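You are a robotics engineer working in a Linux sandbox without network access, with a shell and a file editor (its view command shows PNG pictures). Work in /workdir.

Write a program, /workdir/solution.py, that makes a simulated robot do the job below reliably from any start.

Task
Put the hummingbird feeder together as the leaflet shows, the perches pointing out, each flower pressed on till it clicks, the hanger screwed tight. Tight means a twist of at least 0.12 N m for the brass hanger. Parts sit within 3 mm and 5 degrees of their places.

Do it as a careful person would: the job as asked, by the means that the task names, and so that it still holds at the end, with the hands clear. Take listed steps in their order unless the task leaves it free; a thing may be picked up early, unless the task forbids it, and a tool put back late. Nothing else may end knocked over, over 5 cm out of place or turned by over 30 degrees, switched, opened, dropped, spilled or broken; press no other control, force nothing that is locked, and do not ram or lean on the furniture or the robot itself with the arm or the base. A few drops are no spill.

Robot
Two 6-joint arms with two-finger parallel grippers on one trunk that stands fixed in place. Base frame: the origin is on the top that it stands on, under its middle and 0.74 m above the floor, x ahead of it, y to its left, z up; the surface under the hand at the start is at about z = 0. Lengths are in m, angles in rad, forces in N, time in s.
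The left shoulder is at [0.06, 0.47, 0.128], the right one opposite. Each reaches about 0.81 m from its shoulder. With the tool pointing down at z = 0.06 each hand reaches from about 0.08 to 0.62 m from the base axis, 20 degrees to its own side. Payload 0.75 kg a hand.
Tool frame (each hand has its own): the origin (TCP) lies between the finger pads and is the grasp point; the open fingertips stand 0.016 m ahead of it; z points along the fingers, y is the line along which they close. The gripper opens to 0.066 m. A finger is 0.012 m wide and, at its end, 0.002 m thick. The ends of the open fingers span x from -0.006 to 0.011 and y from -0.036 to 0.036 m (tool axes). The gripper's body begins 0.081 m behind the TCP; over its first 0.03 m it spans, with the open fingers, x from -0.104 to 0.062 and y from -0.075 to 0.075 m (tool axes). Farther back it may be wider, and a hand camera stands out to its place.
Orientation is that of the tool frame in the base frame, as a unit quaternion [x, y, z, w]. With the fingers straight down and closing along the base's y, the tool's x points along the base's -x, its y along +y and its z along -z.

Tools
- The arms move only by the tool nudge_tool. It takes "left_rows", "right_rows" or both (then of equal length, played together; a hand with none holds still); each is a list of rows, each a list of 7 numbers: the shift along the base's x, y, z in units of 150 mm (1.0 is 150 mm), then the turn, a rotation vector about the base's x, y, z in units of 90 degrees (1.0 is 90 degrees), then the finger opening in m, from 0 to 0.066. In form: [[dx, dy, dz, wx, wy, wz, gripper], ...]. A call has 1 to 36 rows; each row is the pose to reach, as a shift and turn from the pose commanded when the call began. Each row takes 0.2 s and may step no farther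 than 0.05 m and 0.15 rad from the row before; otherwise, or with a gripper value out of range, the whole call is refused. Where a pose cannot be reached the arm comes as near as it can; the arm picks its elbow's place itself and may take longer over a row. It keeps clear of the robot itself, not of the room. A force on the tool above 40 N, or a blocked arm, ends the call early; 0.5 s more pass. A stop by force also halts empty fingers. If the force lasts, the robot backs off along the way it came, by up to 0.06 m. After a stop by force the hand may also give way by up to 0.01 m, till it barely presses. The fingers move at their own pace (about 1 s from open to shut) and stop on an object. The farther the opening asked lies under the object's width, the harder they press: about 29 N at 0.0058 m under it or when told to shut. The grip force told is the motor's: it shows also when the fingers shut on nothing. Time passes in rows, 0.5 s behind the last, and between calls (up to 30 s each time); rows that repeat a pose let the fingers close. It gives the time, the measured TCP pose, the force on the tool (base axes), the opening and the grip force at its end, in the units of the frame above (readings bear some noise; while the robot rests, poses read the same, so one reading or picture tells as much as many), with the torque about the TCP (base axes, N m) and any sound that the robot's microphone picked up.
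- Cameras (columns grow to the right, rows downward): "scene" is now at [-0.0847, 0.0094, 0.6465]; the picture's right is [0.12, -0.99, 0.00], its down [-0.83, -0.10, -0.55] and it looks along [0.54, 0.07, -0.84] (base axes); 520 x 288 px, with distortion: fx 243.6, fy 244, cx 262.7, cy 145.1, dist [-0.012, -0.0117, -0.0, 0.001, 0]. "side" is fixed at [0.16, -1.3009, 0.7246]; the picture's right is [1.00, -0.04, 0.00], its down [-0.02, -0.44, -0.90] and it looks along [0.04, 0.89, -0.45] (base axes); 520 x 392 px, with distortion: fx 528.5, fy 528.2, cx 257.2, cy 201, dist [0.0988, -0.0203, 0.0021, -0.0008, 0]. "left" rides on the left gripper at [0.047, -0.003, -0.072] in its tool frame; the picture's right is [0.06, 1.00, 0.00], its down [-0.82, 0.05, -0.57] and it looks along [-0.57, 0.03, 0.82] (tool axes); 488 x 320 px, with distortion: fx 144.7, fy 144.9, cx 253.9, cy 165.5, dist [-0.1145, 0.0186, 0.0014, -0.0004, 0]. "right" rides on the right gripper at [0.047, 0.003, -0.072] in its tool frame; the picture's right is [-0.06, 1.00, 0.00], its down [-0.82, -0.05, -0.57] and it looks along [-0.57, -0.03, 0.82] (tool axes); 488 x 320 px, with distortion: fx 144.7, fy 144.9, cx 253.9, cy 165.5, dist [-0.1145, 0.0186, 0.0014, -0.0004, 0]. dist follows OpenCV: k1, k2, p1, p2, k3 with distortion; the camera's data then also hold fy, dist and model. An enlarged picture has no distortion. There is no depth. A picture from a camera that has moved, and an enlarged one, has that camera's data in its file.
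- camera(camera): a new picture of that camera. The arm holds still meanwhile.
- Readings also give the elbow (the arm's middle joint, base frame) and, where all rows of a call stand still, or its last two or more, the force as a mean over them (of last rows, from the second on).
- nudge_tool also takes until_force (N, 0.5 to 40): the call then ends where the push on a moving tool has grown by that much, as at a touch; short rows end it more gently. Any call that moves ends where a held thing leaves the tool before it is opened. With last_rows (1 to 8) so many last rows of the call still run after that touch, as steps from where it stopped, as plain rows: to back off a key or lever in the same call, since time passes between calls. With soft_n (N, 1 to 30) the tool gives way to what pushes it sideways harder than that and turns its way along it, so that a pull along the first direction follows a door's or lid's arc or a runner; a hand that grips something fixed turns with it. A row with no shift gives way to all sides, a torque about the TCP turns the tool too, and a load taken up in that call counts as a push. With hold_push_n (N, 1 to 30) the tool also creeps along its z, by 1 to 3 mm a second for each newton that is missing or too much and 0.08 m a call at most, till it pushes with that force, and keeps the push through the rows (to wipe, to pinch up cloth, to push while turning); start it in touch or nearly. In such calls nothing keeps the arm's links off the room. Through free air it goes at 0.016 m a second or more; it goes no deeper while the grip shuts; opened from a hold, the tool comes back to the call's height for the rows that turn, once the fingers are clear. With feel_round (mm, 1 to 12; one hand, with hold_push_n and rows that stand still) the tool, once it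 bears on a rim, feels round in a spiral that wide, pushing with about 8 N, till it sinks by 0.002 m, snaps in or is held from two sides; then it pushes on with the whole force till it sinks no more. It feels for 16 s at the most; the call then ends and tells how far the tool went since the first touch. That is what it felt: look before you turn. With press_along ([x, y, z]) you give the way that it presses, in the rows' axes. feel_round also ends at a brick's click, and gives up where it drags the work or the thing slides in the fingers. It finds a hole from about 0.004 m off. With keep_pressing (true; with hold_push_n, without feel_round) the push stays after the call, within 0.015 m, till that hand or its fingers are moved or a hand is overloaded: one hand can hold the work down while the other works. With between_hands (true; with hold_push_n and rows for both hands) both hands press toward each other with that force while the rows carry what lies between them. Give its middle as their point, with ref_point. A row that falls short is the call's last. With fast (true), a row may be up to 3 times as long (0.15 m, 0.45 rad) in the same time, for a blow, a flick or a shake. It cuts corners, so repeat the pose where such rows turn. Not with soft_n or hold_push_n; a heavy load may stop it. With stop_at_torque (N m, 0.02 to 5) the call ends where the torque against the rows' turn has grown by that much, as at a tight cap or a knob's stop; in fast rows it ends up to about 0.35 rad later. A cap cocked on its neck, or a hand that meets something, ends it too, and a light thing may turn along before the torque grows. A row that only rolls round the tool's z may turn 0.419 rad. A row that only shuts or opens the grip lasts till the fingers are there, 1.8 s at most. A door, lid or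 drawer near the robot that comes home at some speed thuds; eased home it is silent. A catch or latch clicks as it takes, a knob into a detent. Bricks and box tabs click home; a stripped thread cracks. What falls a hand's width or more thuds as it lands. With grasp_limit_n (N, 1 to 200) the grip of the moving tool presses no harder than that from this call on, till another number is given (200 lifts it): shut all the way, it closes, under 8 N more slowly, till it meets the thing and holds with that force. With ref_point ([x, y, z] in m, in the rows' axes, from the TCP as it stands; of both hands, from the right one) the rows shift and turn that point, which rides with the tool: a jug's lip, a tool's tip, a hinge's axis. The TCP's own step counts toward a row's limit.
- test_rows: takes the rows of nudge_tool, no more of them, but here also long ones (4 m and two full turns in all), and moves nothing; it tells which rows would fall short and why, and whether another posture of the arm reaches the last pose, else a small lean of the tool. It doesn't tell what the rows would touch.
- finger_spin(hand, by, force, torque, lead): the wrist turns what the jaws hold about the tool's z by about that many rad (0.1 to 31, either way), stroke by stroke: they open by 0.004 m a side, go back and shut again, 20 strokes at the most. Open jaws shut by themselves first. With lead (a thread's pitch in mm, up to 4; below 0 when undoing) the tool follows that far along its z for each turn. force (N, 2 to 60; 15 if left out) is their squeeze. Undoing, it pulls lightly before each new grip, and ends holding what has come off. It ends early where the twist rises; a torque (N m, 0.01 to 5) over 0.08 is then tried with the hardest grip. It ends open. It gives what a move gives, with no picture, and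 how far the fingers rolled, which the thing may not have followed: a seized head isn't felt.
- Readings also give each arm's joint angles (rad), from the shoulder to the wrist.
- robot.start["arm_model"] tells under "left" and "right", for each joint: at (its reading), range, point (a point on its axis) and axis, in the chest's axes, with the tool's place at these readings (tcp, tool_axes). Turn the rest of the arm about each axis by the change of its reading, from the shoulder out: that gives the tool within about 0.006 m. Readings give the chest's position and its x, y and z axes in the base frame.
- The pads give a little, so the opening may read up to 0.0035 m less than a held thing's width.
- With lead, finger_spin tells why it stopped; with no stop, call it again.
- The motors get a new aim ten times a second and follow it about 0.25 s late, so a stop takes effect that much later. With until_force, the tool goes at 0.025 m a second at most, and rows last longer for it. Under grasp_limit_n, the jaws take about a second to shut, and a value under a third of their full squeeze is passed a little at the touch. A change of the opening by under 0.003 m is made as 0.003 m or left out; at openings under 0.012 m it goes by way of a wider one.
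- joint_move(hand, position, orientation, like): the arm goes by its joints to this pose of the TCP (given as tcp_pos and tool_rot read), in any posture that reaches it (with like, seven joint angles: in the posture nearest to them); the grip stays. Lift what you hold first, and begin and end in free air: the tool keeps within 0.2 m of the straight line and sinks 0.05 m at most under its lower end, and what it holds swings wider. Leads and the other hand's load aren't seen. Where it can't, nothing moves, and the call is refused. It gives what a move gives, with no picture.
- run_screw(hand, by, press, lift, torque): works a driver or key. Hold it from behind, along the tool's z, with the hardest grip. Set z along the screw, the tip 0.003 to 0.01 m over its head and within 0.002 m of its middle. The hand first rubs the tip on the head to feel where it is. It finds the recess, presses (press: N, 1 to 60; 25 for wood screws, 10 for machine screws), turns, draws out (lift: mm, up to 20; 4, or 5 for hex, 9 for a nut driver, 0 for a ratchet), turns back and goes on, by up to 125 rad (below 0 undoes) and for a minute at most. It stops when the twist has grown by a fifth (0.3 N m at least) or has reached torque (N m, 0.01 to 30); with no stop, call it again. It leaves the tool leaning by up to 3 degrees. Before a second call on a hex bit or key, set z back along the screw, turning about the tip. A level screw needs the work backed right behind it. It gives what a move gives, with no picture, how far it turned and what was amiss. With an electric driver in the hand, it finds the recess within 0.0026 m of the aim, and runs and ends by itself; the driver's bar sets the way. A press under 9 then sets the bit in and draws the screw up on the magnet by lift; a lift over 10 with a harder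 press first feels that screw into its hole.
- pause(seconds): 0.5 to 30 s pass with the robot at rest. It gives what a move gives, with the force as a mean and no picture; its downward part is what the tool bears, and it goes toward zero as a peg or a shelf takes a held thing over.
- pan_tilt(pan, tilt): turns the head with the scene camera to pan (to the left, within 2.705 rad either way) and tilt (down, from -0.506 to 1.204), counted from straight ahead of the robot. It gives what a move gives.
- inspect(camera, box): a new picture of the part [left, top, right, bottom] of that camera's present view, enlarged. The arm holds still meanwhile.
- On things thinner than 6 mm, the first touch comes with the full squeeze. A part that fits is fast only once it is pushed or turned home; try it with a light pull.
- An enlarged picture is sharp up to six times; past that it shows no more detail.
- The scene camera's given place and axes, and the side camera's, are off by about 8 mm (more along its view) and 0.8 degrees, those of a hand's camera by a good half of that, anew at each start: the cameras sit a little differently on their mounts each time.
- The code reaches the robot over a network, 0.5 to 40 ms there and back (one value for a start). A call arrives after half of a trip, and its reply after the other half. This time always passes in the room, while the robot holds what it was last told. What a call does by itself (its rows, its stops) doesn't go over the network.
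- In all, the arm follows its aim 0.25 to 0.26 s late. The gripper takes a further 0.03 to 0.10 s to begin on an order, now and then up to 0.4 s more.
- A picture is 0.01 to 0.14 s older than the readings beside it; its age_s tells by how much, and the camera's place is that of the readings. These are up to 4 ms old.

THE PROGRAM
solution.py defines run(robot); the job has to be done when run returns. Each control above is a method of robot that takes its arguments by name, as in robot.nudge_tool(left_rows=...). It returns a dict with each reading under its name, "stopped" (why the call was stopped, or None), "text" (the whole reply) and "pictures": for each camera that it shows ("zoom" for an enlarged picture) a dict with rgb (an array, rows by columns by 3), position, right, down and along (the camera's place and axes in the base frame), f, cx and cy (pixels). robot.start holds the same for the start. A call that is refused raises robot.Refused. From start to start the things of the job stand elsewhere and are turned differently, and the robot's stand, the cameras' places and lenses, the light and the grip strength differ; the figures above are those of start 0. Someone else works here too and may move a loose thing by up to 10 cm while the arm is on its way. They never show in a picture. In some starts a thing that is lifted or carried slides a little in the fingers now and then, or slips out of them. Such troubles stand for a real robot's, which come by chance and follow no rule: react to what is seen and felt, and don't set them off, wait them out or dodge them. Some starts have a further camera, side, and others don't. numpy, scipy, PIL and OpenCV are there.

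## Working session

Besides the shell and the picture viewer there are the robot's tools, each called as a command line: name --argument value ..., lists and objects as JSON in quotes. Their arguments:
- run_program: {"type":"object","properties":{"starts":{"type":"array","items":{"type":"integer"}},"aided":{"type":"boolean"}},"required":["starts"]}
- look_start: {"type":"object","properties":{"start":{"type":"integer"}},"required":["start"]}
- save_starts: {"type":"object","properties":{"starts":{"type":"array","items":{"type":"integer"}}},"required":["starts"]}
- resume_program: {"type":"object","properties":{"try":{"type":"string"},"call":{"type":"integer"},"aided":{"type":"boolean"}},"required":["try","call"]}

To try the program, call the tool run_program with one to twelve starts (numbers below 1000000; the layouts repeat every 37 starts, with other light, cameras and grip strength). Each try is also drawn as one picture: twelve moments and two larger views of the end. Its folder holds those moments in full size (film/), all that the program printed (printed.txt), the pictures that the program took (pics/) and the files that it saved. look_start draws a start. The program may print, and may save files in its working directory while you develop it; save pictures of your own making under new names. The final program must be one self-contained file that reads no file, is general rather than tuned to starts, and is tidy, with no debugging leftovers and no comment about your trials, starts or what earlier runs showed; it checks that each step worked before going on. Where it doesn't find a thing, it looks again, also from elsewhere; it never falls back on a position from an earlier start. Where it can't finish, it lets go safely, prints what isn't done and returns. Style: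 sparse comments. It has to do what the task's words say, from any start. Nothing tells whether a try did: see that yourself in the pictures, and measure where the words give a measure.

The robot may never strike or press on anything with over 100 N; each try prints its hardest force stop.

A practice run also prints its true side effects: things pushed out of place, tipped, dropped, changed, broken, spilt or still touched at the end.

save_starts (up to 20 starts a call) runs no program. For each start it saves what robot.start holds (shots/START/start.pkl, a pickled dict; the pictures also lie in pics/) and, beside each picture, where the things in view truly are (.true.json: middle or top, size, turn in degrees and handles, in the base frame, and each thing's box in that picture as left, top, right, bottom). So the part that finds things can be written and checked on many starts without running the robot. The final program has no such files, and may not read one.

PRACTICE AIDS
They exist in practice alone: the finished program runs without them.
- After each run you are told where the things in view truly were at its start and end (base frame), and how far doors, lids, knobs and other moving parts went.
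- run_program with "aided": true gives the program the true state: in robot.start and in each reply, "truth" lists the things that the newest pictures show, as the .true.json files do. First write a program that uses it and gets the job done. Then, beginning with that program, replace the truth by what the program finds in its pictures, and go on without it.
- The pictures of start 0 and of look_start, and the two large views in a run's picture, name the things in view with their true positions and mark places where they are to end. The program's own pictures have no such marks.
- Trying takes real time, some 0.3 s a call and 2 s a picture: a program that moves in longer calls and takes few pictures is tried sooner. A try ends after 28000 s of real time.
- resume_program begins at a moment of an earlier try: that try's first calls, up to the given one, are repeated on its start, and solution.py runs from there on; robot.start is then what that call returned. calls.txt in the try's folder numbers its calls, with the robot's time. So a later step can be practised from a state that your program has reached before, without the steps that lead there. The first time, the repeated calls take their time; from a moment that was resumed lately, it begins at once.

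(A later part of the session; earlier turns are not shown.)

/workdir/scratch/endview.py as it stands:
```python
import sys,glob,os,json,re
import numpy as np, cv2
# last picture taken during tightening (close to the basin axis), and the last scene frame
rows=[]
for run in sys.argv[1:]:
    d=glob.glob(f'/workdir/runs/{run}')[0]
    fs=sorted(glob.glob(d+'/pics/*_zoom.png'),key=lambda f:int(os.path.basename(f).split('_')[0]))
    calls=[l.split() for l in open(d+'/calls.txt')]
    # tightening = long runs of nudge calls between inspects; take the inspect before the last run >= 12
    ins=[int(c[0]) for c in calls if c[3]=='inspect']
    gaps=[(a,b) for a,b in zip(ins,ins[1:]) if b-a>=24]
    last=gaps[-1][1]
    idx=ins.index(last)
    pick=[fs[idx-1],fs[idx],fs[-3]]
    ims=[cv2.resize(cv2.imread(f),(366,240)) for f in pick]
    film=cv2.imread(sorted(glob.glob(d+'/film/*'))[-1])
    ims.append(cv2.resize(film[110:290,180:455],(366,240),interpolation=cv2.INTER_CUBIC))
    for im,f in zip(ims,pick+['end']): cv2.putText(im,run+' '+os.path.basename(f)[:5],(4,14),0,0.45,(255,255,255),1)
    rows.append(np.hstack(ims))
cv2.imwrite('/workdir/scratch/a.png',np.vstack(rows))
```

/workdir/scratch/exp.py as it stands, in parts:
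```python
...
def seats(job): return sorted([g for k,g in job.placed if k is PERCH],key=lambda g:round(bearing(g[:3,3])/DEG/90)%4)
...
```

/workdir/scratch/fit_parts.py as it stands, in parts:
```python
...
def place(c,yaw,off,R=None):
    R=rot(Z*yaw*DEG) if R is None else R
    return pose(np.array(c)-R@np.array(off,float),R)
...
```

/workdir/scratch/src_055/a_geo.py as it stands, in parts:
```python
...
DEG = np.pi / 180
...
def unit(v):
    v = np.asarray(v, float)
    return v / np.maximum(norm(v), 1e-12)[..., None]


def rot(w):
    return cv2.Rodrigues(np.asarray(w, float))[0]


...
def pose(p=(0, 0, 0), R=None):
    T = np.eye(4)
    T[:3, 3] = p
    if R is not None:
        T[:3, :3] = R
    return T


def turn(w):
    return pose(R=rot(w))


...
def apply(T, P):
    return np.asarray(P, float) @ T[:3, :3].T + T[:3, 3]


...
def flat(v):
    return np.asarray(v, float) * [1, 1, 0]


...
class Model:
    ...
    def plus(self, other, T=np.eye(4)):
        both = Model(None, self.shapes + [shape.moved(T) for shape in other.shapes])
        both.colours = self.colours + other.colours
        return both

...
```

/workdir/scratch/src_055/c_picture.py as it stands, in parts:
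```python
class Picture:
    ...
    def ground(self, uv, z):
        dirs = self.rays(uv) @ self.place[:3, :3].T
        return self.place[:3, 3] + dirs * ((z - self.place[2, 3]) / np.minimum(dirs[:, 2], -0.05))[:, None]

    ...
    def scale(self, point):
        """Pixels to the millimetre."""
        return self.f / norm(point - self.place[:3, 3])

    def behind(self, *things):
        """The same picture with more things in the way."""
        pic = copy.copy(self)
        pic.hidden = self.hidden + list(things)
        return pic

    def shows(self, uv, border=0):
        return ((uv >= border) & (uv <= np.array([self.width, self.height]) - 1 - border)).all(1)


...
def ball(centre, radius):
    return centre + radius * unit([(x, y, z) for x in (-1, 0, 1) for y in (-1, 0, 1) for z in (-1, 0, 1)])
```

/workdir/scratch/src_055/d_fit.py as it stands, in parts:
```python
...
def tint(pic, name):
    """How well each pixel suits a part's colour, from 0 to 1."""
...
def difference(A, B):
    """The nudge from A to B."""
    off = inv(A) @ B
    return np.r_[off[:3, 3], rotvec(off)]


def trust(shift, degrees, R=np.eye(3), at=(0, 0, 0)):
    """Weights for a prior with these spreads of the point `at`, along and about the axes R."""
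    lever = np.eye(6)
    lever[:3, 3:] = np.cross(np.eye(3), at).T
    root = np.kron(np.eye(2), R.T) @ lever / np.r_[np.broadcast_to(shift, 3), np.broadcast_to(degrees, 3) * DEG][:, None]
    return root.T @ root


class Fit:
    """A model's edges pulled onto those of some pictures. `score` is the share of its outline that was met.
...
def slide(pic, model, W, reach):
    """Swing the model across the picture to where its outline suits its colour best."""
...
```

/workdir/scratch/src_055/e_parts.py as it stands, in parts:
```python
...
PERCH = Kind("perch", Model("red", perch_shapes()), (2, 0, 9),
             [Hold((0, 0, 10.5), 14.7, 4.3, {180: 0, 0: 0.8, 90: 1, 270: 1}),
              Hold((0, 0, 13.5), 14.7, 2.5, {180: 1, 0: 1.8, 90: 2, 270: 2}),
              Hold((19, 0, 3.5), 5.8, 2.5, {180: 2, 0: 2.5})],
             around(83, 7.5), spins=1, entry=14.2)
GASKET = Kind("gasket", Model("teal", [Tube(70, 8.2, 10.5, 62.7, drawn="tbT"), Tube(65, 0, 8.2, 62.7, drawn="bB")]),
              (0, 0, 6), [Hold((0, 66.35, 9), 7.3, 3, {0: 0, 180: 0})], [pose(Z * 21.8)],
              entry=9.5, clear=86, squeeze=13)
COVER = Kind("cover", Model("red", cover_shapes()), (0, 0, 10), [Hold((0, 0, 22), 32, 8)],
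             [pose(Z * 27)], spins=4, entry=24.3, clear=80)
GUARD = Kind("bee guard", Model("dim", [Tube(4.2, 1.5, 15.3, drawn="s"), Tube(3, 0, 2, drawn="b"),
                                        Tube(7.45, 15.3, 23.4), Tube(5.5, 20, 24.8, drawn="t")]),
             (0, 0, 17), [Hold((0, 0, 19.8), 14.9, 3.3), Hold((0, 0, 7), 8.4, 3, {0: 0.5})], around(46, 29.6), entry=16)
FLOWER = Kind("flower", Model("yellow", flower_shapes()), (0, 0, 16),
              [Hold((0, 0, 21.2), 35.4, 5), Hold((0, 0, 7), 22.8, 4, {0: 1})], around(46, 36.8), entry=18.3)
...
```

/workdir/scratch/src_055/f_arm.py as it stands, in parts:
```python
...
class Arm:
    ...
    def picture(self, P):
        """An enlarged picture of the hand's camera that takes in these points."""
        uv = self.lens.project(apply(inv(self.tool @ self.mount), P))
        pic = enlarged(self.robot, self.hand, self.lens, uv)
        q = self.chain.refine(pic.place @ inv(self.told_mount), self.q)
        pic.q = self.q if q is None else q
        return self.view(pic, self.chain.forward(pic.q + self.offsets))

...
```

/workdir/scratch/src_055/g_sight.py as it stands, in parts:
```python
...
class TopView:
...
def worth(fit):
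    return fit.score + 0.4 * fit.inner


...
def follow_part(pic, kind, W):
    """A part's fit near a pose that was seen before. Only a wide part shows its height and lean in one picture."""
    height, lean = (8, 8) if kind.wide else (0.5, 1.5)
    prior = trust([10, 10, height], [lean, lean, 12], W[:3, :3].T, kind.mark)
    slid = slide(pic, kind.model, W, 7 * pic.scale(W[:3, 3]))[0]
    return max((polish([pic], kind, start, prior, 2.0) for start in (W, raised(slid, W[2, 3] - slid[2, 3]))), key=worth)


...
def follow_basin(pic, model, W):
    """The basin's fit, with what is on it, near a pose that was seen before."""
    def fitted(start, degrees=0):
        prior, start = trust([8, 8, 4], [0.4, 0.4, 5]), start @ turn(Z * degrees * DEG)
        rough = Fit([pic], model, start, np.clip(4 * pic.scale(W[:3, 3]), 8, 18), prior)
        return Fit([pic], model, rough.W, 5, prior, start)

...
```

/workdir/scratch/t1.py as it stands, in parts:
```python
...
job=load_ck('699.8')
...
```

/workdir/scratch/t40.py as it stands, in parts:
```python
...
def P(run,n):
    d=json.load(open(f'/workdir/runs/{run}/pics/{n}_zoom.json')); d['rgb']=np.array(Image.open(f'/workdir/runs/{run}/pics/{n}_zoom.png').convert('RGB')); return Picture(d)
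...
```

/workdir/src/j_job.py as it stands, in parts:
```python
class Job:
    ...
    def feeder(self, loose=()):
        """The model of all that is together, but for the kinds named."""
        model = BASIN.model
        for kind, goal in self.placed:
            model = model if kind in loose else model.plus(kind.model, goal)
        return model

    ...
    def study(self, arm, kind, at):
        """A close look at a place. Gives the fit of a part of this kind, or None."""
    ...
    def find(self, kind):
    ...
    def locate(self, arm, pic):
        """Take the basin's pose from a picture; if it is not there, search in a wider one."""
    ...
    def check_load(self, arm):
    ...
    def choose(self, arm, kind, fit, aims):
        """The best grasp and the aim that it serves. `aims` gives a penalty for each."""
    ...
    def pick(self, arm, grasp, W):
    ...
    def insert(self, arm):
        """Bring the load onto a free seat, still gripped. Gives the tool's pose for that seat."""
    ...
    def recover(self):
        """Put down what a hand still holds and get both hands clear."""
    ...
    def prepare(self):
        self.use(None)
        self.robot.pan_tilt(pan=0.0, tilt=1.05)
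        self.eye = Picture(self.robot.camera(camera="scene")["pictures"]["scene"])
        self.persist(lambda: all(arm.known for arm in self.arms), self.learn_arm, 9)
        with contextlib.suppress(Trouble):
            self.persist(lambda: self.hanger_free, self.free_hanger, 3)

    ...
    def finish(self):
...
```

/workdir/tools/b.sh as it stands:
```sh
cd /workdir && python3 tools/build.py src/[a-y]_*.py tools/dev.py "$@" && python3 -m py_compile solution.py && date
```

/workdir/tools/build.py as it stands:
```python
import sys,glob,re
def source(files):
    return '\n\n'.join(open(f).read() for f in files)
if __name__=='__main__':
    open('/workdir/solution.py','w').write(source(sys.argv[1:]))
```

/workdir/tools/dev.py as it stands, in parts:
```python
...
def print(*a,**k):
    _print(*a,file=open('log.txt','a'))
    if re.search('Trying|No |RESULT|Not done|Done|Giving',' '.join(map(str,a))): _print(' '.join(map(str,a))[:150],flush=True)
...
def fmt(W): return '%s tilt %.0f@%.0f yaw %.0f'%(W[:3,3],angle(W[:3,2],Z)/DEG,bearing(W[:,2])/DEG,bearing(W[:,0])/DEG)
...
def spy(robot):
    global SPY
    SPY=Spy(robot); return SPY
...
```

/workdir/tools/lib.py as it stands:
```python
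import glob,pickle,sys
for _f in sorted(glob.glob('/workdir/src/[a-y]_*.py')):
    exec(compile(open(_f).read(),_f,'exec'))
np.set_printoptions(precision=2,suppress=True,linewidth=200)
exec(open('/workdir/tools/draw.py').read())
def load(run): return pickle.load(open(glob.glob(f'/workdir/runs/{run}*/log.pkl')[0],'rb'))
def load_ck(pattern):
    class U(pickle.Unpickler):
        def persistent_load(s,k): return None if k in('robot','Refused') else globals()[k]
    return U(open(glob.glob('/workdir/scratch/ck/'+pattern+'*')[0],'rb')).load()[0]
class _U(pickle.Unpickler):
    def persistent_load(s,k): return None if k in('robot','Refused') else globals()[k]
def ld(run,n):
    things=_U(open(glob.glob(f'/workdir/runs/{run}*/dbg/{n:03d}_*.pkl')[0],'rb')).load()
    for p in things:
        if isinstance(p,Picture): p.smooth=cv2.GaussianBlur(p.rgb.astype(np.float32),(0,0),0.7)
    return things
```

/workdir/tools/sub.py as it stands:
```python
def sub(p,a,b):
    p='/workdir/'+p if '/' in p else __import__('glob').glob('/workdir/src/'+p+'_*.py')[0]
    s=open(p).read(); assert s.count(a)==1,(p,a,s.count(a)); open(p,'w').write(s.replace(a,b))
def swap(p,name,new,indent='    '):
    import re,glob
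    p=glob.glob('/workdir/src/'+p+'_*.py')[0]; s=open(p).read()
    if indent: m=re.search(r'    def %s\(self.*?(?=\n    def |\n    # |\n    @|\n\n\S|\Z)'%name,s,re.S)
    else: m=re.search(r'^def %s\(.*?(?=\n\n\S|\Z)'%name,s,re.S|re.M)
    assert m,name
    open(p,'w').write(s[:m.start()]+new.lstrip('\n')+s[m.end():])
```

```bash
cd /workdir; cat > scratch/t41.py <<'E'
exec(open('/workdir/scratch/t40.py').read().split('ims=[]')[0])
import sys
for n in map(int,sys.argv[1:]):
    pic=P('056_start149',n)
    t=tint(pic,'teal'); ys,xs=np.nonzero(t>0.8); at=pic.ground([[np.median(xs),np.median(ys)]],27)[0]
    best=None
    for a in range(0,90,6):
        W=slide(pic,full,pose(flat(at),rot(Z*a*DEG)),20*pic.scale(at))[0]
        for _ in range(2): f=Fit([pic],full,W,14,trust([20,20,20],[5,5,8])); W=f.W
        if best is None or worth(f)>worth(best): best=f
    for d in ((0,0,0),(6,0,0),(-6,0,0),(0,6,0),(0,-6,0),(8,8,-2),(-8,-8,2),(-9,9,0),(9,-9,0),(-14,0,0)):
        B=pose(d)@best.W@turn(Z*DEG*np.sign(d[0]+d[1])*2); G=B@GASKET.seats[0]
        old=follow_basin(pic.behind((GASKET.model,G)),model,B)
        g=follow_basin(pic,full,B); B2=g.W if g.score>0.6 else B
        new=follow_basin(pic.behind((GASKET.model,B2@GASKET.seats[0])),model,B2)
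        print(n,d,'old %.2f'%old.score,'full %.2f'%g.score,rel(best.W,g.W) if 0 else difference(best.W,g.W)[:3],'new %.2f'%new.score,difference(best.W,new.W)[:3])
E
(python3 scratch/t41.py 343 360 > scratch/o1.txt &  python3 scratch/t41.py 377 394 > scratch/o2.txt; wait); cat scratch/o1.txt scratch/o2.txt
```

```text
343 (0, 0, 0) old 0.73 full 0.81 [ 3.07 -0.38 -3.17] new 0.85 [ 2.45 -0.59 -3.28]
343 (6, 0, 0) old 0.65 full 0.81 [ 3.06 -0.38 -3.16] new 0.84 [ 2.45 -0.59 -3.28]
343 (-6, 0, 0) old 0.50 full 0.50 [-0.19  0.14  0.15] new 0.50 [-1.45  0.94 -2.62]
343 (0, 6, 0) old 0.66 full 0.81 [ 3.06 -0.38 -3.16] new 0.84 [ 2.47 -0.59 -3.29]
343 (0, -6, 0) old 0.51 full 0.69 [ 1.85 -0.15 -2.2 ] new 0.75 [ 2.78 -0.66 -3.08]
343 (8, 8, -2) old 0.58 full 0.81 [ 3.06 -0.38 -3.18] new 0.83 [ 2.48 -0.59 -3.26]
343 (-8, -8, 2) old 0.42 full 0.40 [-2.72 -1.05  2.97] new 0.42 [-5.6   1.06 -2.1 ]
343 (-9, 9, 0) old 0.43 full 0.81 [ 3.06 -0.37 -3.17] new 0.83 [ 2.49 -0.59 -3.26]
343 (9, -9, 0) old 0.46 full 0.81 [ 3.05 -0.38 -3.14] new 0.85 [ 2.4  -0.58 -3.29]
343 (-14, 0, 0) old 0.44 full 0.52 [ 0.01  0.06 -0.05] new 0.44 [-1.3   1.01 -2.79]
360 (0, 0, 0) old 0.79 full 0.90 [ 5.73 -2.64 -2.21] new 0.89 [ 5.47 -2.89 -3.3 ]
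360 (6, 0, 0) old 0.86 full 0.90 [ 5.75 -2.65 -2.23] new 0.88 [ 5.47 -2.89 -3.31]
360 (-6, 0, 0) old 0.43 full 0.44 [-0.07  0.29  1.17] new 0.43 [-0.23 -2.64 -2.53]
360 (0, 6, 0) old 0.76 full 0.90 [ 5.75 -2.65 -2.23] new 0.88 [ 5.46 -2.89 -3.31]
360 (0, -6, 0) old 0.47 full 0.40 [-0.44 -0.42 -1.25] new 0.47 [ 1.41 -2.84 -2.98]
360 (8, 8, -2) old 0.76 full 0.90 [ 5.75 -2.65 -2.25] new 0.88 [ 5.46 -2.89 -3.31]
360 (-8, -8, 2) old 0.36 full 0.39 [-1.08  0.87  4.69] new 0.36 [-5.47 -1.51 -2.62]
360 (-9, 9, 0) old 0.50 full 0.90 [ 5.74 -2.65 -2.23] new 0.89 [ 5.47 -2.89 -3.29]
360 (9, -9, 0) old 0.65 full 0.90 [ 5.74 -2.65 -2.23] new 0.88 [ 5.45 -2.89 -3.31]
360 (-14, 0, 0) old 0.27 full 0.40 [-1.72  0.88  2.1 ] new 0.27 [ 1.8   7.86 -2.01]
377 (0, 0, 0) old 0.85 full 0.85 [ 1.95 -0.1  -1.56] new 0.87 [ 1.36 -0.34 -2.07]
377 (6, 0, 0) old 0.76 full 0.85 [ 1.96 -0.1  -1.58] new 0.86 [ 1.36 -0.34 -2.08]
377 (-6, 0, 0) old 0.73 full 0.85 [ 1.96 -0.1  -1.56] new 0.87 [ 1.36 -0.34 -2.08]
377 (0, 6, 0) old 0.75 full 0.85 [ 1.96 -0.1  -1.57] new 0.87 [ 1.35 -0.34 -2.07]
377 (0, -6, 0) old 0.68 full 0.85 [ 1.96 -0.1  -1.56] new 0.87 [ 1.35 -0.34 -2.06]
377 (8, 8, -2) old 0.67 full 0.85 [ 1.96 -0.1  -1.58] new 0.86 [ 1.35 -0.34 -2.08]
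377 (-8, -8, 2) old 0.43 full 0.37 [-4.98 -0.4  -1.5 ] new 0.43 [-5.61 -0.43 -1.5 ]
377 (-9, 9, 0) old 0.63 full 0.85 [ 1.96 -0.1  -1.58] new 0.87 [ 1.36 -0.34 -2.07]
377 (9, -9, 0) old 0.64 full 0.85 [ 1.95 -0.1  -1.56] new 0.87 [ 1.36 -0.34 -2.07]
377 (-14, 0, 0) old 0.43 full 0.38 [-2.66  0.44  2.77] new 0.43 [-4.11  1.52 -1.19]
394 (0, 0, 0) old 0.71 full 0.81 [ 4.05  0.64 -2.46] new 0.76 [ 3.61  0.4  -2.14]
394 (6, 0, 0) old 0.62 full 0.80 [ 4.07  0.63 -2.5 ] new 0.76 [ 3.62  0.4  -2.12]
394 (-6, 0, 0) old 0.46 full 0.80 [ 3.91  0.7  -2.21] new 0.75 [ 3.67  0.4  -2.18]
394 (0, 6, 0) old 0.65 full 0.80 [ 4.07  0.63 -2.5 ] new 0.76 [ 3.63  0.4  -2.14]
394 (0, -6, 0) old 0.45 full 0.79 [ 3.73  0.74 -1.98] new 0.75 [ 3.71  0.4  -2.18]
394 (8, 8, -2) old 0.61 full 0.80 [ 4.08  0.63 -2.52] new 0.75 [ 3.64  0.4  -2.16]
394 (-8, -8, 2) old 0.35 full 0.34 [-0.97 -0.63  3.27] new 0.35 [-8.14  1.08 -0.82]
394 (-9, 9, 0) old 0.40 full 0.81 [ 4.04  0.65 -2.44] new 0.76 [ 3.64  0.4  -2.14]
394 (9, -9, 0) old 0.48 full 0.81 [ 4.05  0.65 -2.45] new 0.76 [ 3.63  0.4  -2.14]
394 (-14, 0, 0) old 0.33 full 0.40 [-2.29  3.63  4.3 ] new 0.33 [-4.45 -0.62 -0.94]
```

```bash
cd /workdir; python3 - <<'E'
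import sys; sys.path.insert(0,'/workdir/tools')
from sub import sub
sub('g','''        best = max([best] + [fitted(slid, degrees) for degrees in (0, -6, 6)], key=worth)
''','''        sight = slid[:3, 3] - pic.place[:3, 3]
        level = pose(sight * (W[2, 3] - slid[2, 3]) / sight[2]) @ slid
        best = max([best] + [fitted(start, degrees) for start in (slid, level) for degrees in (0, -6, 6)], key=worth)
''')
sub('j','''        W = self.basin @ goal
        pic = arm.picture(ball(apply(W, kind.mark), kind.radius + 40))
        if kind is GASKET:
            # It hides most of the basin's outline, so it has to be masked just where it shows.
            fit = follow_part(pic, kind, W)
            W = fit.W if fit.score > 0.7 else W
        self.locate(arm, pic.behind((kind.model, W)))
''','''        pic = arm.picture(ball(apply(self.basin @ goal, kind.mark), kind.radius + 40))
        if kind is GASKET:
            # It hides most of the basin's outline, so the two are first fitted together.
            fit = follow_basin(pic, self.feeder().plus(kind.model, goal), self.basin)
            self.basin = fit.W if fit.score > 0.7 else self.basin
        self.locate(arm, pic.behind((kind.model, self.basin @ goal)))
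''')
E
sed -i 's/g.score>0.6/g.score>0.7/' scratch/t41.py
(python3 scratch/t41.py 343 360 > scratch/o1.txt &  python3 scratch/t41.py 377 394 > scratch/o2.txt; wait); cat scratch/o1.txt scratch/o2.txt
```

```text
343 (0, 0, 0) old 0.73 full 0.81 [ 3.07 -0.38 -3.17] new 0.85 [ 2.45 -0.59 -3.28]
343 (6, 0, 0) old 0.65 full 0.81 [ 3.06 -0.38 -3.15] new 0.83 [ 2.46 -0.59 -3.29]
343 (-6, 0, 0) old 0.50 full 0.50 [-0.19  0.14  0.15] new 0.50 [-1.47  0.93 -2.63]
343 (0, 6, 0) old 0.66 full 0.81 [ 3.06 -0.38 -3.16] new 0.84 [ 2.46 -0.59 -3.28]
343 (0, -6, 0) old 0.51 full 0.74 [ 2.2  -0.23 -2.43] new 0.75 [ 2.77 -0.64 -3.12]
343 (8, 8, -2) old 0.58 full 0.81 [ 3.06 -0.38 -3.18] new 0.83 [ 2.48 -0.59 -3.26]
343 (-8, -8, 2) old 0.41 full 0.41 [-2.57 -0.9   2.69] new 0.41 [ 0.64 -2.74 -9.44]
343 (-9, 9, 0) old 0.43 full 0.81 [ 3.06 -0.37 -3.16] new 0.82 [ 2.52 -0.59 -3.26]
343 (9, -9, 0) old 0.46 full 0.81 [ 3.05 -0.38 -3.14] new 0.85 [ 2.41 -0.59 -3.29]
343 (-14, 0, 0) old 0.43 full 0.59 [ 0.97 -0.   -1.24] new 0.43 [ 0.73 -2.17 -8.59]
360 (0, 0, 0) old 0.79 full 0.90 [ 5.73 -2.64 -2.21] new 0.89 [ 5.47 -2.89 -3.3 ]
360 (6, 0, 0) old 0.86 full 0.90 [ 5.75 -2.65 -2.23] new 0.88 [ 5.47 -2.89 -3.31]
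360 (-6, 0, 0) old 0.43 full 0.44 [-0.07  0.29  1.17] new 0.43 [-0.23 -2.64 -2.53]
360 (0, 6, 0) old 0.76 full 0.90 [ 5.75 -2.65 -2.23] new 0.88 [ 5.46 -2.89 -3.31]
360 (0, -6, 0) old 0.47 full 0.40 [-0.54 -0.59 -1.72] new 0.47 [ 1.38 -2.83 -3.  ]
360 (8, 8, -2) old 0.76 full 0.90 [ 5.75 -2.65 -2.25] new 0.88 [ 5.46 -2.89 -3.31]
360 (-8, -8, 2) old 0.36 full 0.40 [-1.13  0.97  3.78] new 0.36 [-5.47 -1.51 -2.62]
360 (-9, 9, 0) old 0.51 full 0.90 [ 5.75 -2.65 -2.23] new 0.88 [ 5.46 -2.89 -3.3 ]
360 (9, -9, 0) old 0.66 full 0.90 [ 5.74 -2.65 -2.23] new 0.88 [ 5.45 -2.89 -3.31]
360 (-14, 0, 0) old 0.38 full 0.42 [-0.4   0.35  0.9 ] new 0.38 [ 4.24  2.19 -7.64]
377 (0, 0, 0) old 0.85 full 0.85 [ 1.96 -0.1  -1.56] new 0.87 [ 1.35 -0.34 -2.07]
377 (6, 0, 0) old 0.76 full 0.85 [ 1.96 -0.1  -1.58] new 0.86 [ 1.36 -0.34 -2.08]
377 (-6, 0, 0) old 0.73 full 0.85 [ 1.96 -0.1  -1.56] new 0.87 [ 1.36 -0.34 -2.08]
377 (0, 6, 0) old 0.75 full 0.85 [ 1.96 -0.1  -1.57] new 0.87 [ 1.35 -0.34 -2.07]
377 (0, -6, 0) old 0.68 full 0.85 [ 1.96 -0.1  -1.56] new 0.87 [ 1.35 -0.34 -2.06]
377 (8, 8, -2) old 0.67 full 0.85 [ 1.96 -0.1  -1.58] new 0.86 [ 1.35 -0.34 -2.08]
377 (-8, -8, 2) old 0.43 full 0.37 [-4.98 -0.4  -1.5 ] new 0.43 [-5.11 -0.36 -1.72]
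377 (-9, 9, 0) old 0.63 full 0.85 [ 1.96 -0.1  -1.57] new 0.87 [ 1.36 -0.34 -2.08]
377 (9, -9, 0) old 0.64 full 0.85 [ 1.95 -0.1  -1.56] new 0.87 [ 1.36 -0.34 -2.07]
377 (-14, 0, 0) old 0.44 full 0.40 [-3.9  -0.72 -0.58] new 0.44 [-4.08  1.46 -1.27]
394 (0, 0, 0) old 0.71 full 0.81 [ 4.05  0.64 -2.46] new 0.76 [ 3.61  0.4  -2.14]
394 (6, 0, 0) old 0.62 full 0.80 [ 4.07  0.63 -2.5 ] new 0.76 [ 3.62  0.4  -2.12]
394 (-6, 0, 0) old 0.46 full 0.80 [ 3.91  0.7  -2.21] new 0.75 [ 3.67  0.4  -2.18]
394 (0, 6, 0) old 0.65 full 0.80 [ 4.07  0.63 -2.5 ] new 0.75 [ 3.64  0.4  -2.13]
394 (0, -6, 0) old 0.45 full 0.80 [ 3.82  0.73 -2.08] new 0.75 [ 3.69  0.41 -2.19]
394 (8, 8, -2) old 0.61 full 0.80 [ 4.07  0.63 -2.51] new 0.76 [ 3.63  0.4  -2.16]
394 (-8, -8, 2) old 0.41 full 0.50 [ 1.27  0.77 -0.05] new 0.41 [ 0.13 -3.89 -9.39]
394 (-9, 9, 0) old 0.40 full 0.81 [ 4.04  0.65 -2.44] new 0.76 [ 3.63  0.4  -2.13]
394 (9, -9, 0) old 0.54 full 0.81 [ 4.05  0.65 -2.45] new 0.76 [ 3.63  0.4  -2.14]
394 (-14, 0, 0) old 0.39 full 0.45 [-0.02  0.57  1.1 ] new 0.39 [-0.34 -3.94 -9.22]
```

```bash
cd /workdir; python3 - <<'E'
import sys; sys.path.insert(0,'/workdir/tools')
from sub import sub
sub('g','''        sight = slid[:3, 3] - pic.place[:3, 3]
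        level = pose(sight * (W[2, 3] - slid[2, 3]) / sight[2]) @ slid
        best = max([best] + [fitted(start, degrees) for start in (slid, level) for degrees in (0, -6, 6)], key=worth)
''','''        best = max([best] + [fitted(slid, degrees) for degrees in (0, -6, 6)], key=worth)
    if 0.3 < best.score < 0.72:
        sight = unit(best.W[:3, 3] - pic.place[:3, 3])
        best = max([best] + [fitted(pose(sight * by) @ best.W) for by in (-6, 6, 12)], key=worth)
''')
E
time (python3 scratch/t41.py 343 360 > scratch/o1.txt &  python3 scratch/t41.py 377 394 > scratch/o2.txt; wait); cat scratch/o1.txt scratch/o2.txt
```

```text
343 (0, 0, 0) old 0.73 full 0.81 [ 3.07 -0.38 -3.17] new 0.85 [ 2.45 -0.59 -3.28]
343 (6, 0, 0) old 0.68 full 0.81 [ 3.06 -0.38 -3.16] new 0.84 [ 2.45 -0.59 -3.28]
343 (-6, 0, 0) old 0.59 full 0.81 [ 3.06 -0.38 -3.19] new 0.84 [ 2.43 -0.58 -3.28]
343 (0, 6, 0) old 0.68 full 0.81 [ 3.06 -0.38 -3.16] new 0.84 [ 2.47 -0.59 -3.29]
343 (0, -6, 0) old 0.64 full 0.82 [ 3.   -0.38 -3.16] new 0.88 [ 2.29 -0.57 -3.36]
343 (8, 8, -2) old 0.63 full 0.81 [ 3.06 -0.38 -3.18] new 0.83 [ 2.48 -0.59 -3.26]
343 (-8, -8, 2) old 0.44 full 0.81 [ 3.11 -0.36 -3.18] new 0.77 [ 2.68 -0.62 -3.15]
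343 (-9, 9, 0) old 0.49 full 0.81 [ 3.06 -0.37 -3.17] new 0.83 [ 2.49 -0.59 -3.26]
343 (9, -9, 0) old 0.57 full 0.81 [ 3.05 -0.38 -3.14] new 0.85 [ 2.4  -0.58 -3.29]
343 (-14, 0, 0) old 0.54 full 0.81 [ 3.04 -0.38 -3.1 ] new 0.86 [ 2.36 -0.58 -3.3 ]
360 (0, 0, 0) old 0.79 full 0.90 [ 5.73 -2.64 -2.21] new 0.89 [ 5.47 -2.89 -3.3 ]
360 (6, 0, 0) old 0.86 full 0.90 [ 5.75 -2.65 -2.23] new 0.88 [ 5.47 -2.89 -3.31]
360 (-6, 0, 0) old 0.65 full 0.90 [ 5.7  -2.64 -2.21] new 0.88 [ 5.46 -2.89 -3.3 ]
360 (0, 6, 0) old 0.76 full 0.90 [ 5.75 -2.65 -2.23] new 0.88 [ 5.46 -2.89 -3.31]
360 (0, -6, 0) old 0.67 full 0.89 [ 5.86 -2.67 -2.38] new 0.88 [ 5.48 -2.89 -3.32]
360 (8, 8, -2) old 0.76 full 0.90 [ 5.75 -2.65 -2.25] new 0.88 [ 5.46 -2.89 -3.31]
360 (-8, -8, 2) old 0.41 full 0.91 [ 5.69 -2.63 -2.19] new 0.89 [ 5.45 -2.89 -3.3 ]
360 (-9, 9, 0) old 0.65 full 0.90 [ 5.74 -2.65 -2.23] new 0.89 [ 5.47 -2.89 -3.29]
360 (9, -9, 0) old 0.66 full 0.90 [ 5.74 -2.65 -2.23] new 0.88 [ 5.45 -2.89 -3.31]
360 (-14, 0, 0) old 0.27 full 0.90 [ 5.71 -2.63 -2.22] new 0.89 [ 5.45 -2.89 -3.3 ]
377 (0, 0, 0) old 0.85 full 0.85 [ 1.95 -0.1  -1.56] new 0.87 [ 1.36 -0.34 -2.07]
377 (6, 0, 0) old 0.76 full 0.85 [ 1.96 -0.1  -1.58] new 0.86 [ 1.36 -0.34 -2.08]
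377 (-6, 0, 0) old 0.73 full 0.85 [ 1.96 -0.1  -1.56] new 0.87 [ 1.36 -0.34 -2.08]
377 (0, 6, 0) old 0.75 full 0.85 [ 1.96 -0.1  -1.57] new 0.87 [ 1.35 -0.34 -2.07]
377 (0, -6, 0) old 0.72 full 0.85 [ 1.96 -0.1  -1.56] new 0.87 [ 1.35 -0.34 -2.06]
377 (8, 8, -2) old 0.70 full 0.85 [ 1.96 -0.1  -1.58] new 0.86 [ 1.35 -0.34 -2.08]
377 (-8, -8, 2) old 0.58 full 0.84 [ 2.02 -0.11 -1.68] new 0.86 [ 1.34 -0.34 -2.05]
377 (-9, 9, 0) old 0.67 full 0.85 [ 1.96 -0.1  -1.58] new 0.87 [ 1.36 -0.34 -2.07]
377 (9, -9, 0) old 0.64 full 0.85 [ 1.95 -0.1  -1.56] new 0.87 [ 1.36 -0.34 -2.07]
377 (-14, 0, 0) old 0.51 full 0.82 [ 2.14 -0.11 -1.83] new 0.88 [ 1.35 -0.34 -2.1 ]
394 (0, 0, 0) old 0.74 full 0.81 [ 4.05  0.64 -2.46] new 0.76 [ 3.61  0.4  -2.14]
394 (6, 0, 0) old 0.65 full 0.80 [ 4.07  0.63 -2.5 ] new 0.76 [ 3.62  0.4  -2.12]
394 (-6, 0, 0) old 0.56 full 0.80 [ 3.91  0.7  -2.21] new 0.75 [ 3.67  0.4  -2.18]
394 (0, 6, 0) old 0.68 full 0.80 [ 4.07  0.63 -2.5 ] new 0.76 [ 3.63  0.4  -2.14]
394 (0, -6, 0) old 0.59 full 0.79 [ 3.73  0.74 -1.98] new 0.75 [ 3.71  0.4  -2.18]
394 (8, 8, -2) old 0.63 full 0.80 [ 4.08  0.63 -2.52] new 0.75 [ 3.64  0.4  -2.16]
394 (-8, -8, 2) old 0.44 full 0.80 [ 4.09  0.63 -2.54] new 0.76 [ 3.65  0.4  -2.16]
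394 (-9, 9, 0) old 0.43 full 0.81 [ 4.04  0.65 -2.44] new 0.76 [ 3.64  0.4  -2.14]
394 (9, -9, 0) old 0.55 full 0.81 [ 4.05  0.65 -2.45] new 0.76 [ 3.63  0.4  -2.14]
394 (-14, 0, 0) old 0.39 full 0.80 [ 4.08  0.63 -2.55] new 0.76 [ 3.63  0.4  -2.16]
real	0m36.471s
user	1m10.716s
sys	0m0.310s
```

```bash
cd /workdir; python3 - <<'E'
import sys; sys.path.insert(0,'/workdir/tools')
from sub import sub
sub('g','''        best = max([best] + [fitted(pose(sight * by) @ best.W) for by in (-6, 6, 12)], key=worth)
''','''        other = max((fitted(pose(sight * by) @ best.W) for by in (-6, 6, 12)), key=worth)
        best = other if other.score > best.score + 0.08 else best
''')
E
cat > scratch/any.py <<'E'
def run(robot):
    robot=spy(robot); job=Job(robot); job.prepare()
    job.standing=job.lying=lambda arm,grasp: None
    for kind in (GUARD,GUARD,PERCH,FLOWER,GASKET,COVER):
        try:
            job.leads=[]
            arm,fit=job.find(kind)
            stem=lambda arm,grasp: True if grasp.hold.width<10 else None
            grasp,_=job.choose(arm,kind,fit,{stem:0,(lambda arm,grasp: True):5})
            job.pick(arm,grasp,fit.W); job.check_load(arm)
            job.recover()
            at=job.leads[0]; fit=job.study(arm,kind,at)
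            print('RESULT',kind.name,grasp.hold.width,'aimed',at.round(),'found',fit and fmt(fit.W),'load',arm.load)
        except job.mishaps as trouble:
            print('Trying',trouble); job.recover()
    job.finish()
E
sh tools/b.sh scratch/any.py
```

```text
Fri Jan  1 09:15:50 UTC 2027
```

run_program --starts '[418,149,33]' --aided true

```text
start 418: the program ran to its end; ended at 369 s after 347 calls; force stops 0; side effects: none; picture: runs/057_start418/film.png
truly, at the start (base frame, m): nectar basin middle [0.312, 0.002, 0.047], turned 175.0 degrees; feeder perch middle [0.171, 0.189, 0.018], turned -151.0 degrees; feeder perch middle [0.21, 0.354, 0.018], turned 12.0 degrees; feeder perch middle [0.268, 0.193, 0.018], turned 90.0 degrees; feeder perch middle [0.228, 0.275, 0.018], turned 179.0 degrees; basin gasket middle [0.391, 0.214, 0.015], turned -90.0 degrees; feeder cover middle [0.38, -0.25, 0.027], turned -90.0 degrees; bee guard middle [0.24, -0.161, 0.023], turned 110.0 degrees; bee guard middle [0.257, -0.127, 0.013], turned 134.0 degrees; bee guard middle [0.307, -0.35, 0.023], turned 72.0 degrees; bee guard middle [0.336, -0.108, 0.013], turned 146.0 degrees; ant moat middle [0.283, 0.354, 0.023], turned -84.0 degrees; feeder flower middle [0.125, -0.186, 0.011], turned 160.0 degrees; feeder flower middle [0.101, -0.122, 0.011], turned -71.0 degrees; feeder flower middle [0.173, -0.273, 0.021], turned -104.0 degrees; feeder flower middle [0.105, -0.26, 0.011], turned 92.0 degrees
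truly, at the end (base frame, m): nectar basin middle [0.201, -0.009, 0.047], turned -177.0 degrees; feeder perch middle [0.171, 0.189, 0.018], turned -151.0 degrees; feeder perch middle [0.387, 0.427, 0.008], turned 81.0 degrees; feeder perch middle [0.268, 0.193, 0.018], turned 90.0 degrees; feeder perch middle [0.228, 0.275, 0.018], turned 179.0 degrees; basin gasket middle [0.345, 0.26, 0.015], turned -134.0 degrees; feeder cover middle [0.353, -0.255, 0.027], turned -91.0 degrees; bee guard middle [0.376, -0.404, 0.013], turned 54.0 degrees; bee guard middle [0.209, -0.208, 0.023], turned 120.0 degrees; bee guard middle [0.307, -0.35, 0.023], turned 72.0 degrees; bee guard middle [0.336, -0.108, 0.013], turned 146.0 degrees; ant moat middle [0.283, 0.354, 0.023], turned -84.0 degrees; feeder flower middle [0.416, -0.371, 0.011], turned 123.0 degrees; feeder flower middle [0.101, -0.122, 0.011], turned -71.0 degrees; feeder flower middle [0.173, -0.273, 0.021], turned -104.0 degrees; feeder flower middle [0.105, -0.26, 0.011], turned 92.0 degrees
RESULT bee guard 14.9 aimed [ 371. -409.   15.] found [ 370.3 -408.9    1.3] tilt 1@178 yaw -1 load None
RESULT bee guard 14.9 aimed [ 205. -209.   15.] found [ 205.8 -209.1   10.9] tilt 2@-141 yaw 5 load None
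RESULT perch 14.7 aimed [381. 410.  15.] found [381.7 411.1  -1. ] tilt 0@-104 yaw 80 load None
RESULT flower 35.4 aimed [ 409. -376.   15.] found [ 409.4 -376.4    1.3] tilt 1@134 yaw 33 load None
RESULT gasket 7.3 aimed [339. 257.  15.] found [341.2 257.4   9.1] tilt 1@-61 yaw 1 load None
RESULT cover 32 aimed [ 349. -258.   15.] found [ 348.7 -259.2    9.5] tilt 0@86 yaw 43 load None
Not done: 4 perch, 1 gasket, 1 cover, 4 bee guard, 4 flower, 1 ant moat, 1 hanger, the perches' levelling

start 149: the program ran to its end; ended at 371 s after 338 calls; force stops 0; side effects: none; picture: runs/057_start149/film.png
truly, at the start (base frame, m): nectar basin middle [0.256, 0.094, 0.047], turned 124.0 degrees; feeder perch middle [0.16, 0.312, 0.017], turned -167.0 degrees; feeder perch middle [0.193, 0.383, 0.018], turned 90.0 degrees; feeder perch middle [0.268, 0.293, 0.018], turned 90.0 degrees; feeder perch middle [0.273, 0.449, 0.018], turned 161.0 degrees; basin gasket middle [0.391, 0.314, 0.015], turned -90.0 degrees; feeder cover middle [0.386, -0.254, 0.027], turned 172.0 degrees; bee guard middle [0.463, -0.132, 0.023], turned 164.0 degrees; bee guard middle [0.236, -0.107, 0.023], turned 102.0 degrees; bee guard middle [0.271, -0.137, 0.023], turned 82.0 degrees; bee guard middle [0.396, -0.023, 0.013], turned -23.0 degrees; ant moat middle [0.355, 0.432, 0.023], turned -90.0 degrees; feeder flower middle [0.096, -0.017, 0.011], turned 113.0 degrees; feeder flower middle [0.136, -0.059, 0.014], turned -108.0 degrees; feeder flower middle [0.248, -0.29, 0.014], turned 7.0 degrees; feeder flower middle [0.114, -0.248, 0.011], turned 178.0 degrees
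truly, at the end (base frame, m): nectar basin middle [0.225, 0.102, 0.047], turned 94.0 degrees; feeder perch middle [0.152, 0.311, 0.014], turned -178.0 degrees; feeder perch middle [0.193, 0.383, 0.018], turned 90.0 degrees; feeder perch middle [0.284, 0.288, 0.018], turned -38.0 degrees; feeder perch middle [0.273, 0.449, 0.018], turned 161.0 degrees; basin gasket middle [0.373, 0.351, 0.015], turned -142.0 degrees; feeder cover middle [0.388, -0.304, 0.023], turned 166.0 degrees; bee guard middle [0.463, -0.132, 0.023], turned 164.0 degrees; bee guard middle [0.236, -0.107, 0.023], turned 102.0 degrees; bee guard middle [0.272, -0.137, 0.023], turned 82.0 degrees; bee guard middle [0.225, -0.14, 0.023], turned -33.0 degrees; ant moat middle [0.355, 0.433, 0.034], turned -111.0 degrees; feeder flower middle [0.096, -0.017, 0.011], turned 113.0 degrees; feeder flower middle [0.136, -0.059, 0.014], turned -108.0 degrees; feeder flower middle [0.262, -0.317, 0.014], turned -77.0 degrees; feeder flower middle [0.114, -0.248, 0.011], turned 178.0 degrees
RESULT bee guard 14.9 aimed [ 228. -176.   15.] found [ 228.5 -177.2   10.3] tilt 1@-114 yaw 3 load None
RESULT bee guard 14.9 aimed [ 226. -141.   15.] found [ 226.4 -142.3   11.3] tilt 1@-118 yaw 3 load None
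RESULT perch 5.8 aimed [283. 305.  15.] found [281.2 305.4   8.6] tilt 0@-72 yaw -37 load None
RESULT flower 35.4 aimed [ 249. -271.   15.] found [ 242.2 -281.3    9.3] tilt 51@36 yaw 8 load None
RESULT gasket 7.3 aimed [380. 362.  15.] found [378.9 363.    8.6] tilt 0@-33 yaw 1 load None
RESULT cover 32 aimed [ 388. -307.   15.] found [ 386.9 -306.1    6. ] tilt 5@-83 yaw 30 load None
Not done: 4 perch, 1 gasket, 1 cover, 4 bee guard, 4 flower, 1 ant moat, 1 hanger, the perches' levelling

start 33: the program ran to its end; ended at 363 s after 334 calls; force stops 0; side effects: none; picture: runs/057_start33/film.png
truly, at the start (base frame, m): nectar basin middle [0.333, 0.032, 0.047], turned 18.0 degrees; feeder perch middle [0.193, 0.243, 0.018], turned 90.0 degrees; feeder perch middle [0.193, 0.333, 0.018], turned 90.0 degrees; feeder perch middle [0.268, 0.243, 0.018], turned 90.0 degrees; feeder perch middle [0.268, 0.333, 0.018], turned 90.0 degrees; basin gasket middle [0.391, 0.264, 0.015], turned -90.0 degrees; feeder cover middle [0.38, -0.2, 0.027], turned -90.0 degrees; bee guard middle [0.276, -0.145, 0.023], turned -41.0 degrees; bee guard middle [0.374, -0.076, 0.006], turned -123.0 degrees; bee guard middle [0.322, -0.084, 0.013], turned -10.0 degrees; bee guard middle [0.28, -0.212, 0.023], turned -152.0 degrees; ant moat middle [0.255, 0.4, 0.023], turned -95.0 degrees; feeder flower middle [0.145, -0.139, 0.011], turned 89.0 degrees; feeder flower middle [0.1, -0.07, 0.011], turned 71.0 degrees; feeder flower middle [0.115, -0.262, 0.011], turned 108.0 degrees; feeder flower middle [0.148, -0.336, 0.011], turned 57.0 degrees
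truly, at the end (base frame, m): nectar basin middle [0.219, 0.03, 0.047], turned 2.0 degrees; feeder perch middle [0.193, 0.243, 0.018], turned 90.0 degrees; feeder perch middle [0.193, 0.333, 0.018], turned 90.0 degrees; feeder perch middle [0.268, 0.243, 0.018], turned 90.0 degrees; feeder perch middle [0.412, 0.423, 0.013], turned -7.0 degrees; basin gasket middle [0.344, 0.227, 0.019], turned -163.0 degrees; feeder cover middle [0.4, -0.338, 0.036], turned -114.0 degrees; bee guard middle [0.353, -0.369, 0.007], turned -78.0 degrees; bee guard middle [0.374, -0.076, 0.006], turned -123.0 degrees; bee guard middle [0.322, -0.084, 0.013], turned -10.0 degrees; bee guard middle [0.379, -0.419, 0.013], turned 167.0 degrees; ant moat middle [0.255, 0.4, 0.023], turned -95.0 degrees; feeder flower middle [0.145, -0.139, 0.011], turned 89.0 degrees; feeder flower middle [0.372, -0.381, 0.015], turned -5.0 degrees; feeder flower middle [0.115, -0.262, 0.011], turned 108.0 degrees; feeder flower middle [0.148, -0.336, 0.011], turned 57.0 degrees
RESULT bee guard 14.9 aimed [ 364. -367.   15.] found [ 362.7 -366.1    0.5] tilt 1@-119 yaw -2 load None
RESULT bee guard 14.9 aimed [ 389. -418.   15.] found [ 386.7 -416.5    0.7] tilt 1@-122 yaw 0 load None
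RESULT perch 5.8 aimed [393. 421.  15.] found [391.5 421.2   3.6] tilt 19@103 yaw -8 load None
RESULT flower 35.4 aimed [ 138. -146.   15.] found [ 148.8 -143.8    1.3] tilt 0@-18 yaw 71 load None
RESULT gasket 7.3 aimed [336. 227.  15.] found [335.8 226.7  13.4] tilt 4@-2 yaw -1 load None
RESULT cover 32 aimed [ 408. -334.   15.] found [ 404.8 -338.    19.8] tilt 7@52 yaw 21 load None
Not done: 4 perch, 1 gasket, 1 cover, 4 bee guard, 4 flower, 1 ant moat, 1 hanger, the perches' levelling
```

```bash
cd /workdir; python3 scratch/endview.py 056_start111 056_start149 056_start187 056_start226 056_start265 056_start303; cp scratch/a.png scratch/b.png; python3 scratch/endview.py 056_start342 056_start380 056_start456 056_start494 056_start532; rm -rf scratch/src_058; cp -r src scratch/src_058; python3 tools/build.py src/*.py; python3 -m py_compile solution.py; awk '{ if (length>m) m=length } END {print m}' solution.py; cp solution.py scratch/final_058.py; diff scratch/final_056.py solution.py
```

```text
125
1222a1223,1226
>     if 0.3 < best.score < 0.72:
>         sight = unit(best.W[:3, 3] - pic.place[:3, 3])
>         other = max((fitted(pose(sight * by) @ best.W) for by in (-6, 6, 12)), key=worth)
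>         best = other if other.score > best.score + 0.08 else best
1719a1724,1727
>         if kind is GASKET:
>             # It hides most of the basin's outline, so the two are first fitted together.
>             fit = follow_basin(pic, self.feeder().plus(kind.model, goal), self.basin)
>             self.basin = fit.W if fit.score > 0.7 else self.basin
1851a1860,1866
>     def anyhow(self, arm, grasp):
>         """The fingers point down at a free spot, as low as they and the part can go."""
>         spot = free_spot(arm, self.top, self.basin)
>         T = arm.within_reach(downward(spot + 30 * Z, bearing(arm.shoulder - spot)))
>         P = np.vstack([apply(T @ grasp.H, grasp.kind.points), apply(T, corners(grasp.opening)) - Z])
>         return pose(spot - flat(apply(T @ grasp.H, grasp.kind.mark)) - Z * P[:, 2].min()) @ T
> 
1854,1856c1869
<         T = next((T for T in (aim(arm, arm.load) for aim in aims) if T is not None), None)
<         if T is None:
<             raise Trouble(f"there is no place to put the {kind.name} down")
---
>         T = next(T for T in (aim(arm, arm.load) for aim in (*aims, self.anyhow)) if T is not None)
2107,2109c2120,2124
<                     with contextlib.suppress(*self.mishaps):
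<                         self.survey()
<                     self.put_aside(arm, [self.standing, self.lying])
---
>                     self.survey()
>             for aims in ([self.standing, self.lying], []):
>                 with contextlib.suppress(*self.mishaps):
>                     if arm.load and arm.gap > 3:
>                         self.put_aside(arm, aims)
2116,2117c2131,2132
<             if done():
<                 return
---
>             if done() or self.searches > 5:
>                 break
2191c2206,2207
<                 if self.inspect(self.use(arm), *entry) is None and self.inspect(arm, *entry, turned=35) is None:
---
>                 sides = ((0, 35, -35)[self.troubles % 3], 35)
>                 if all(self.inspect(self.use(arm), *entry, turned) is None for turned in sides):
```

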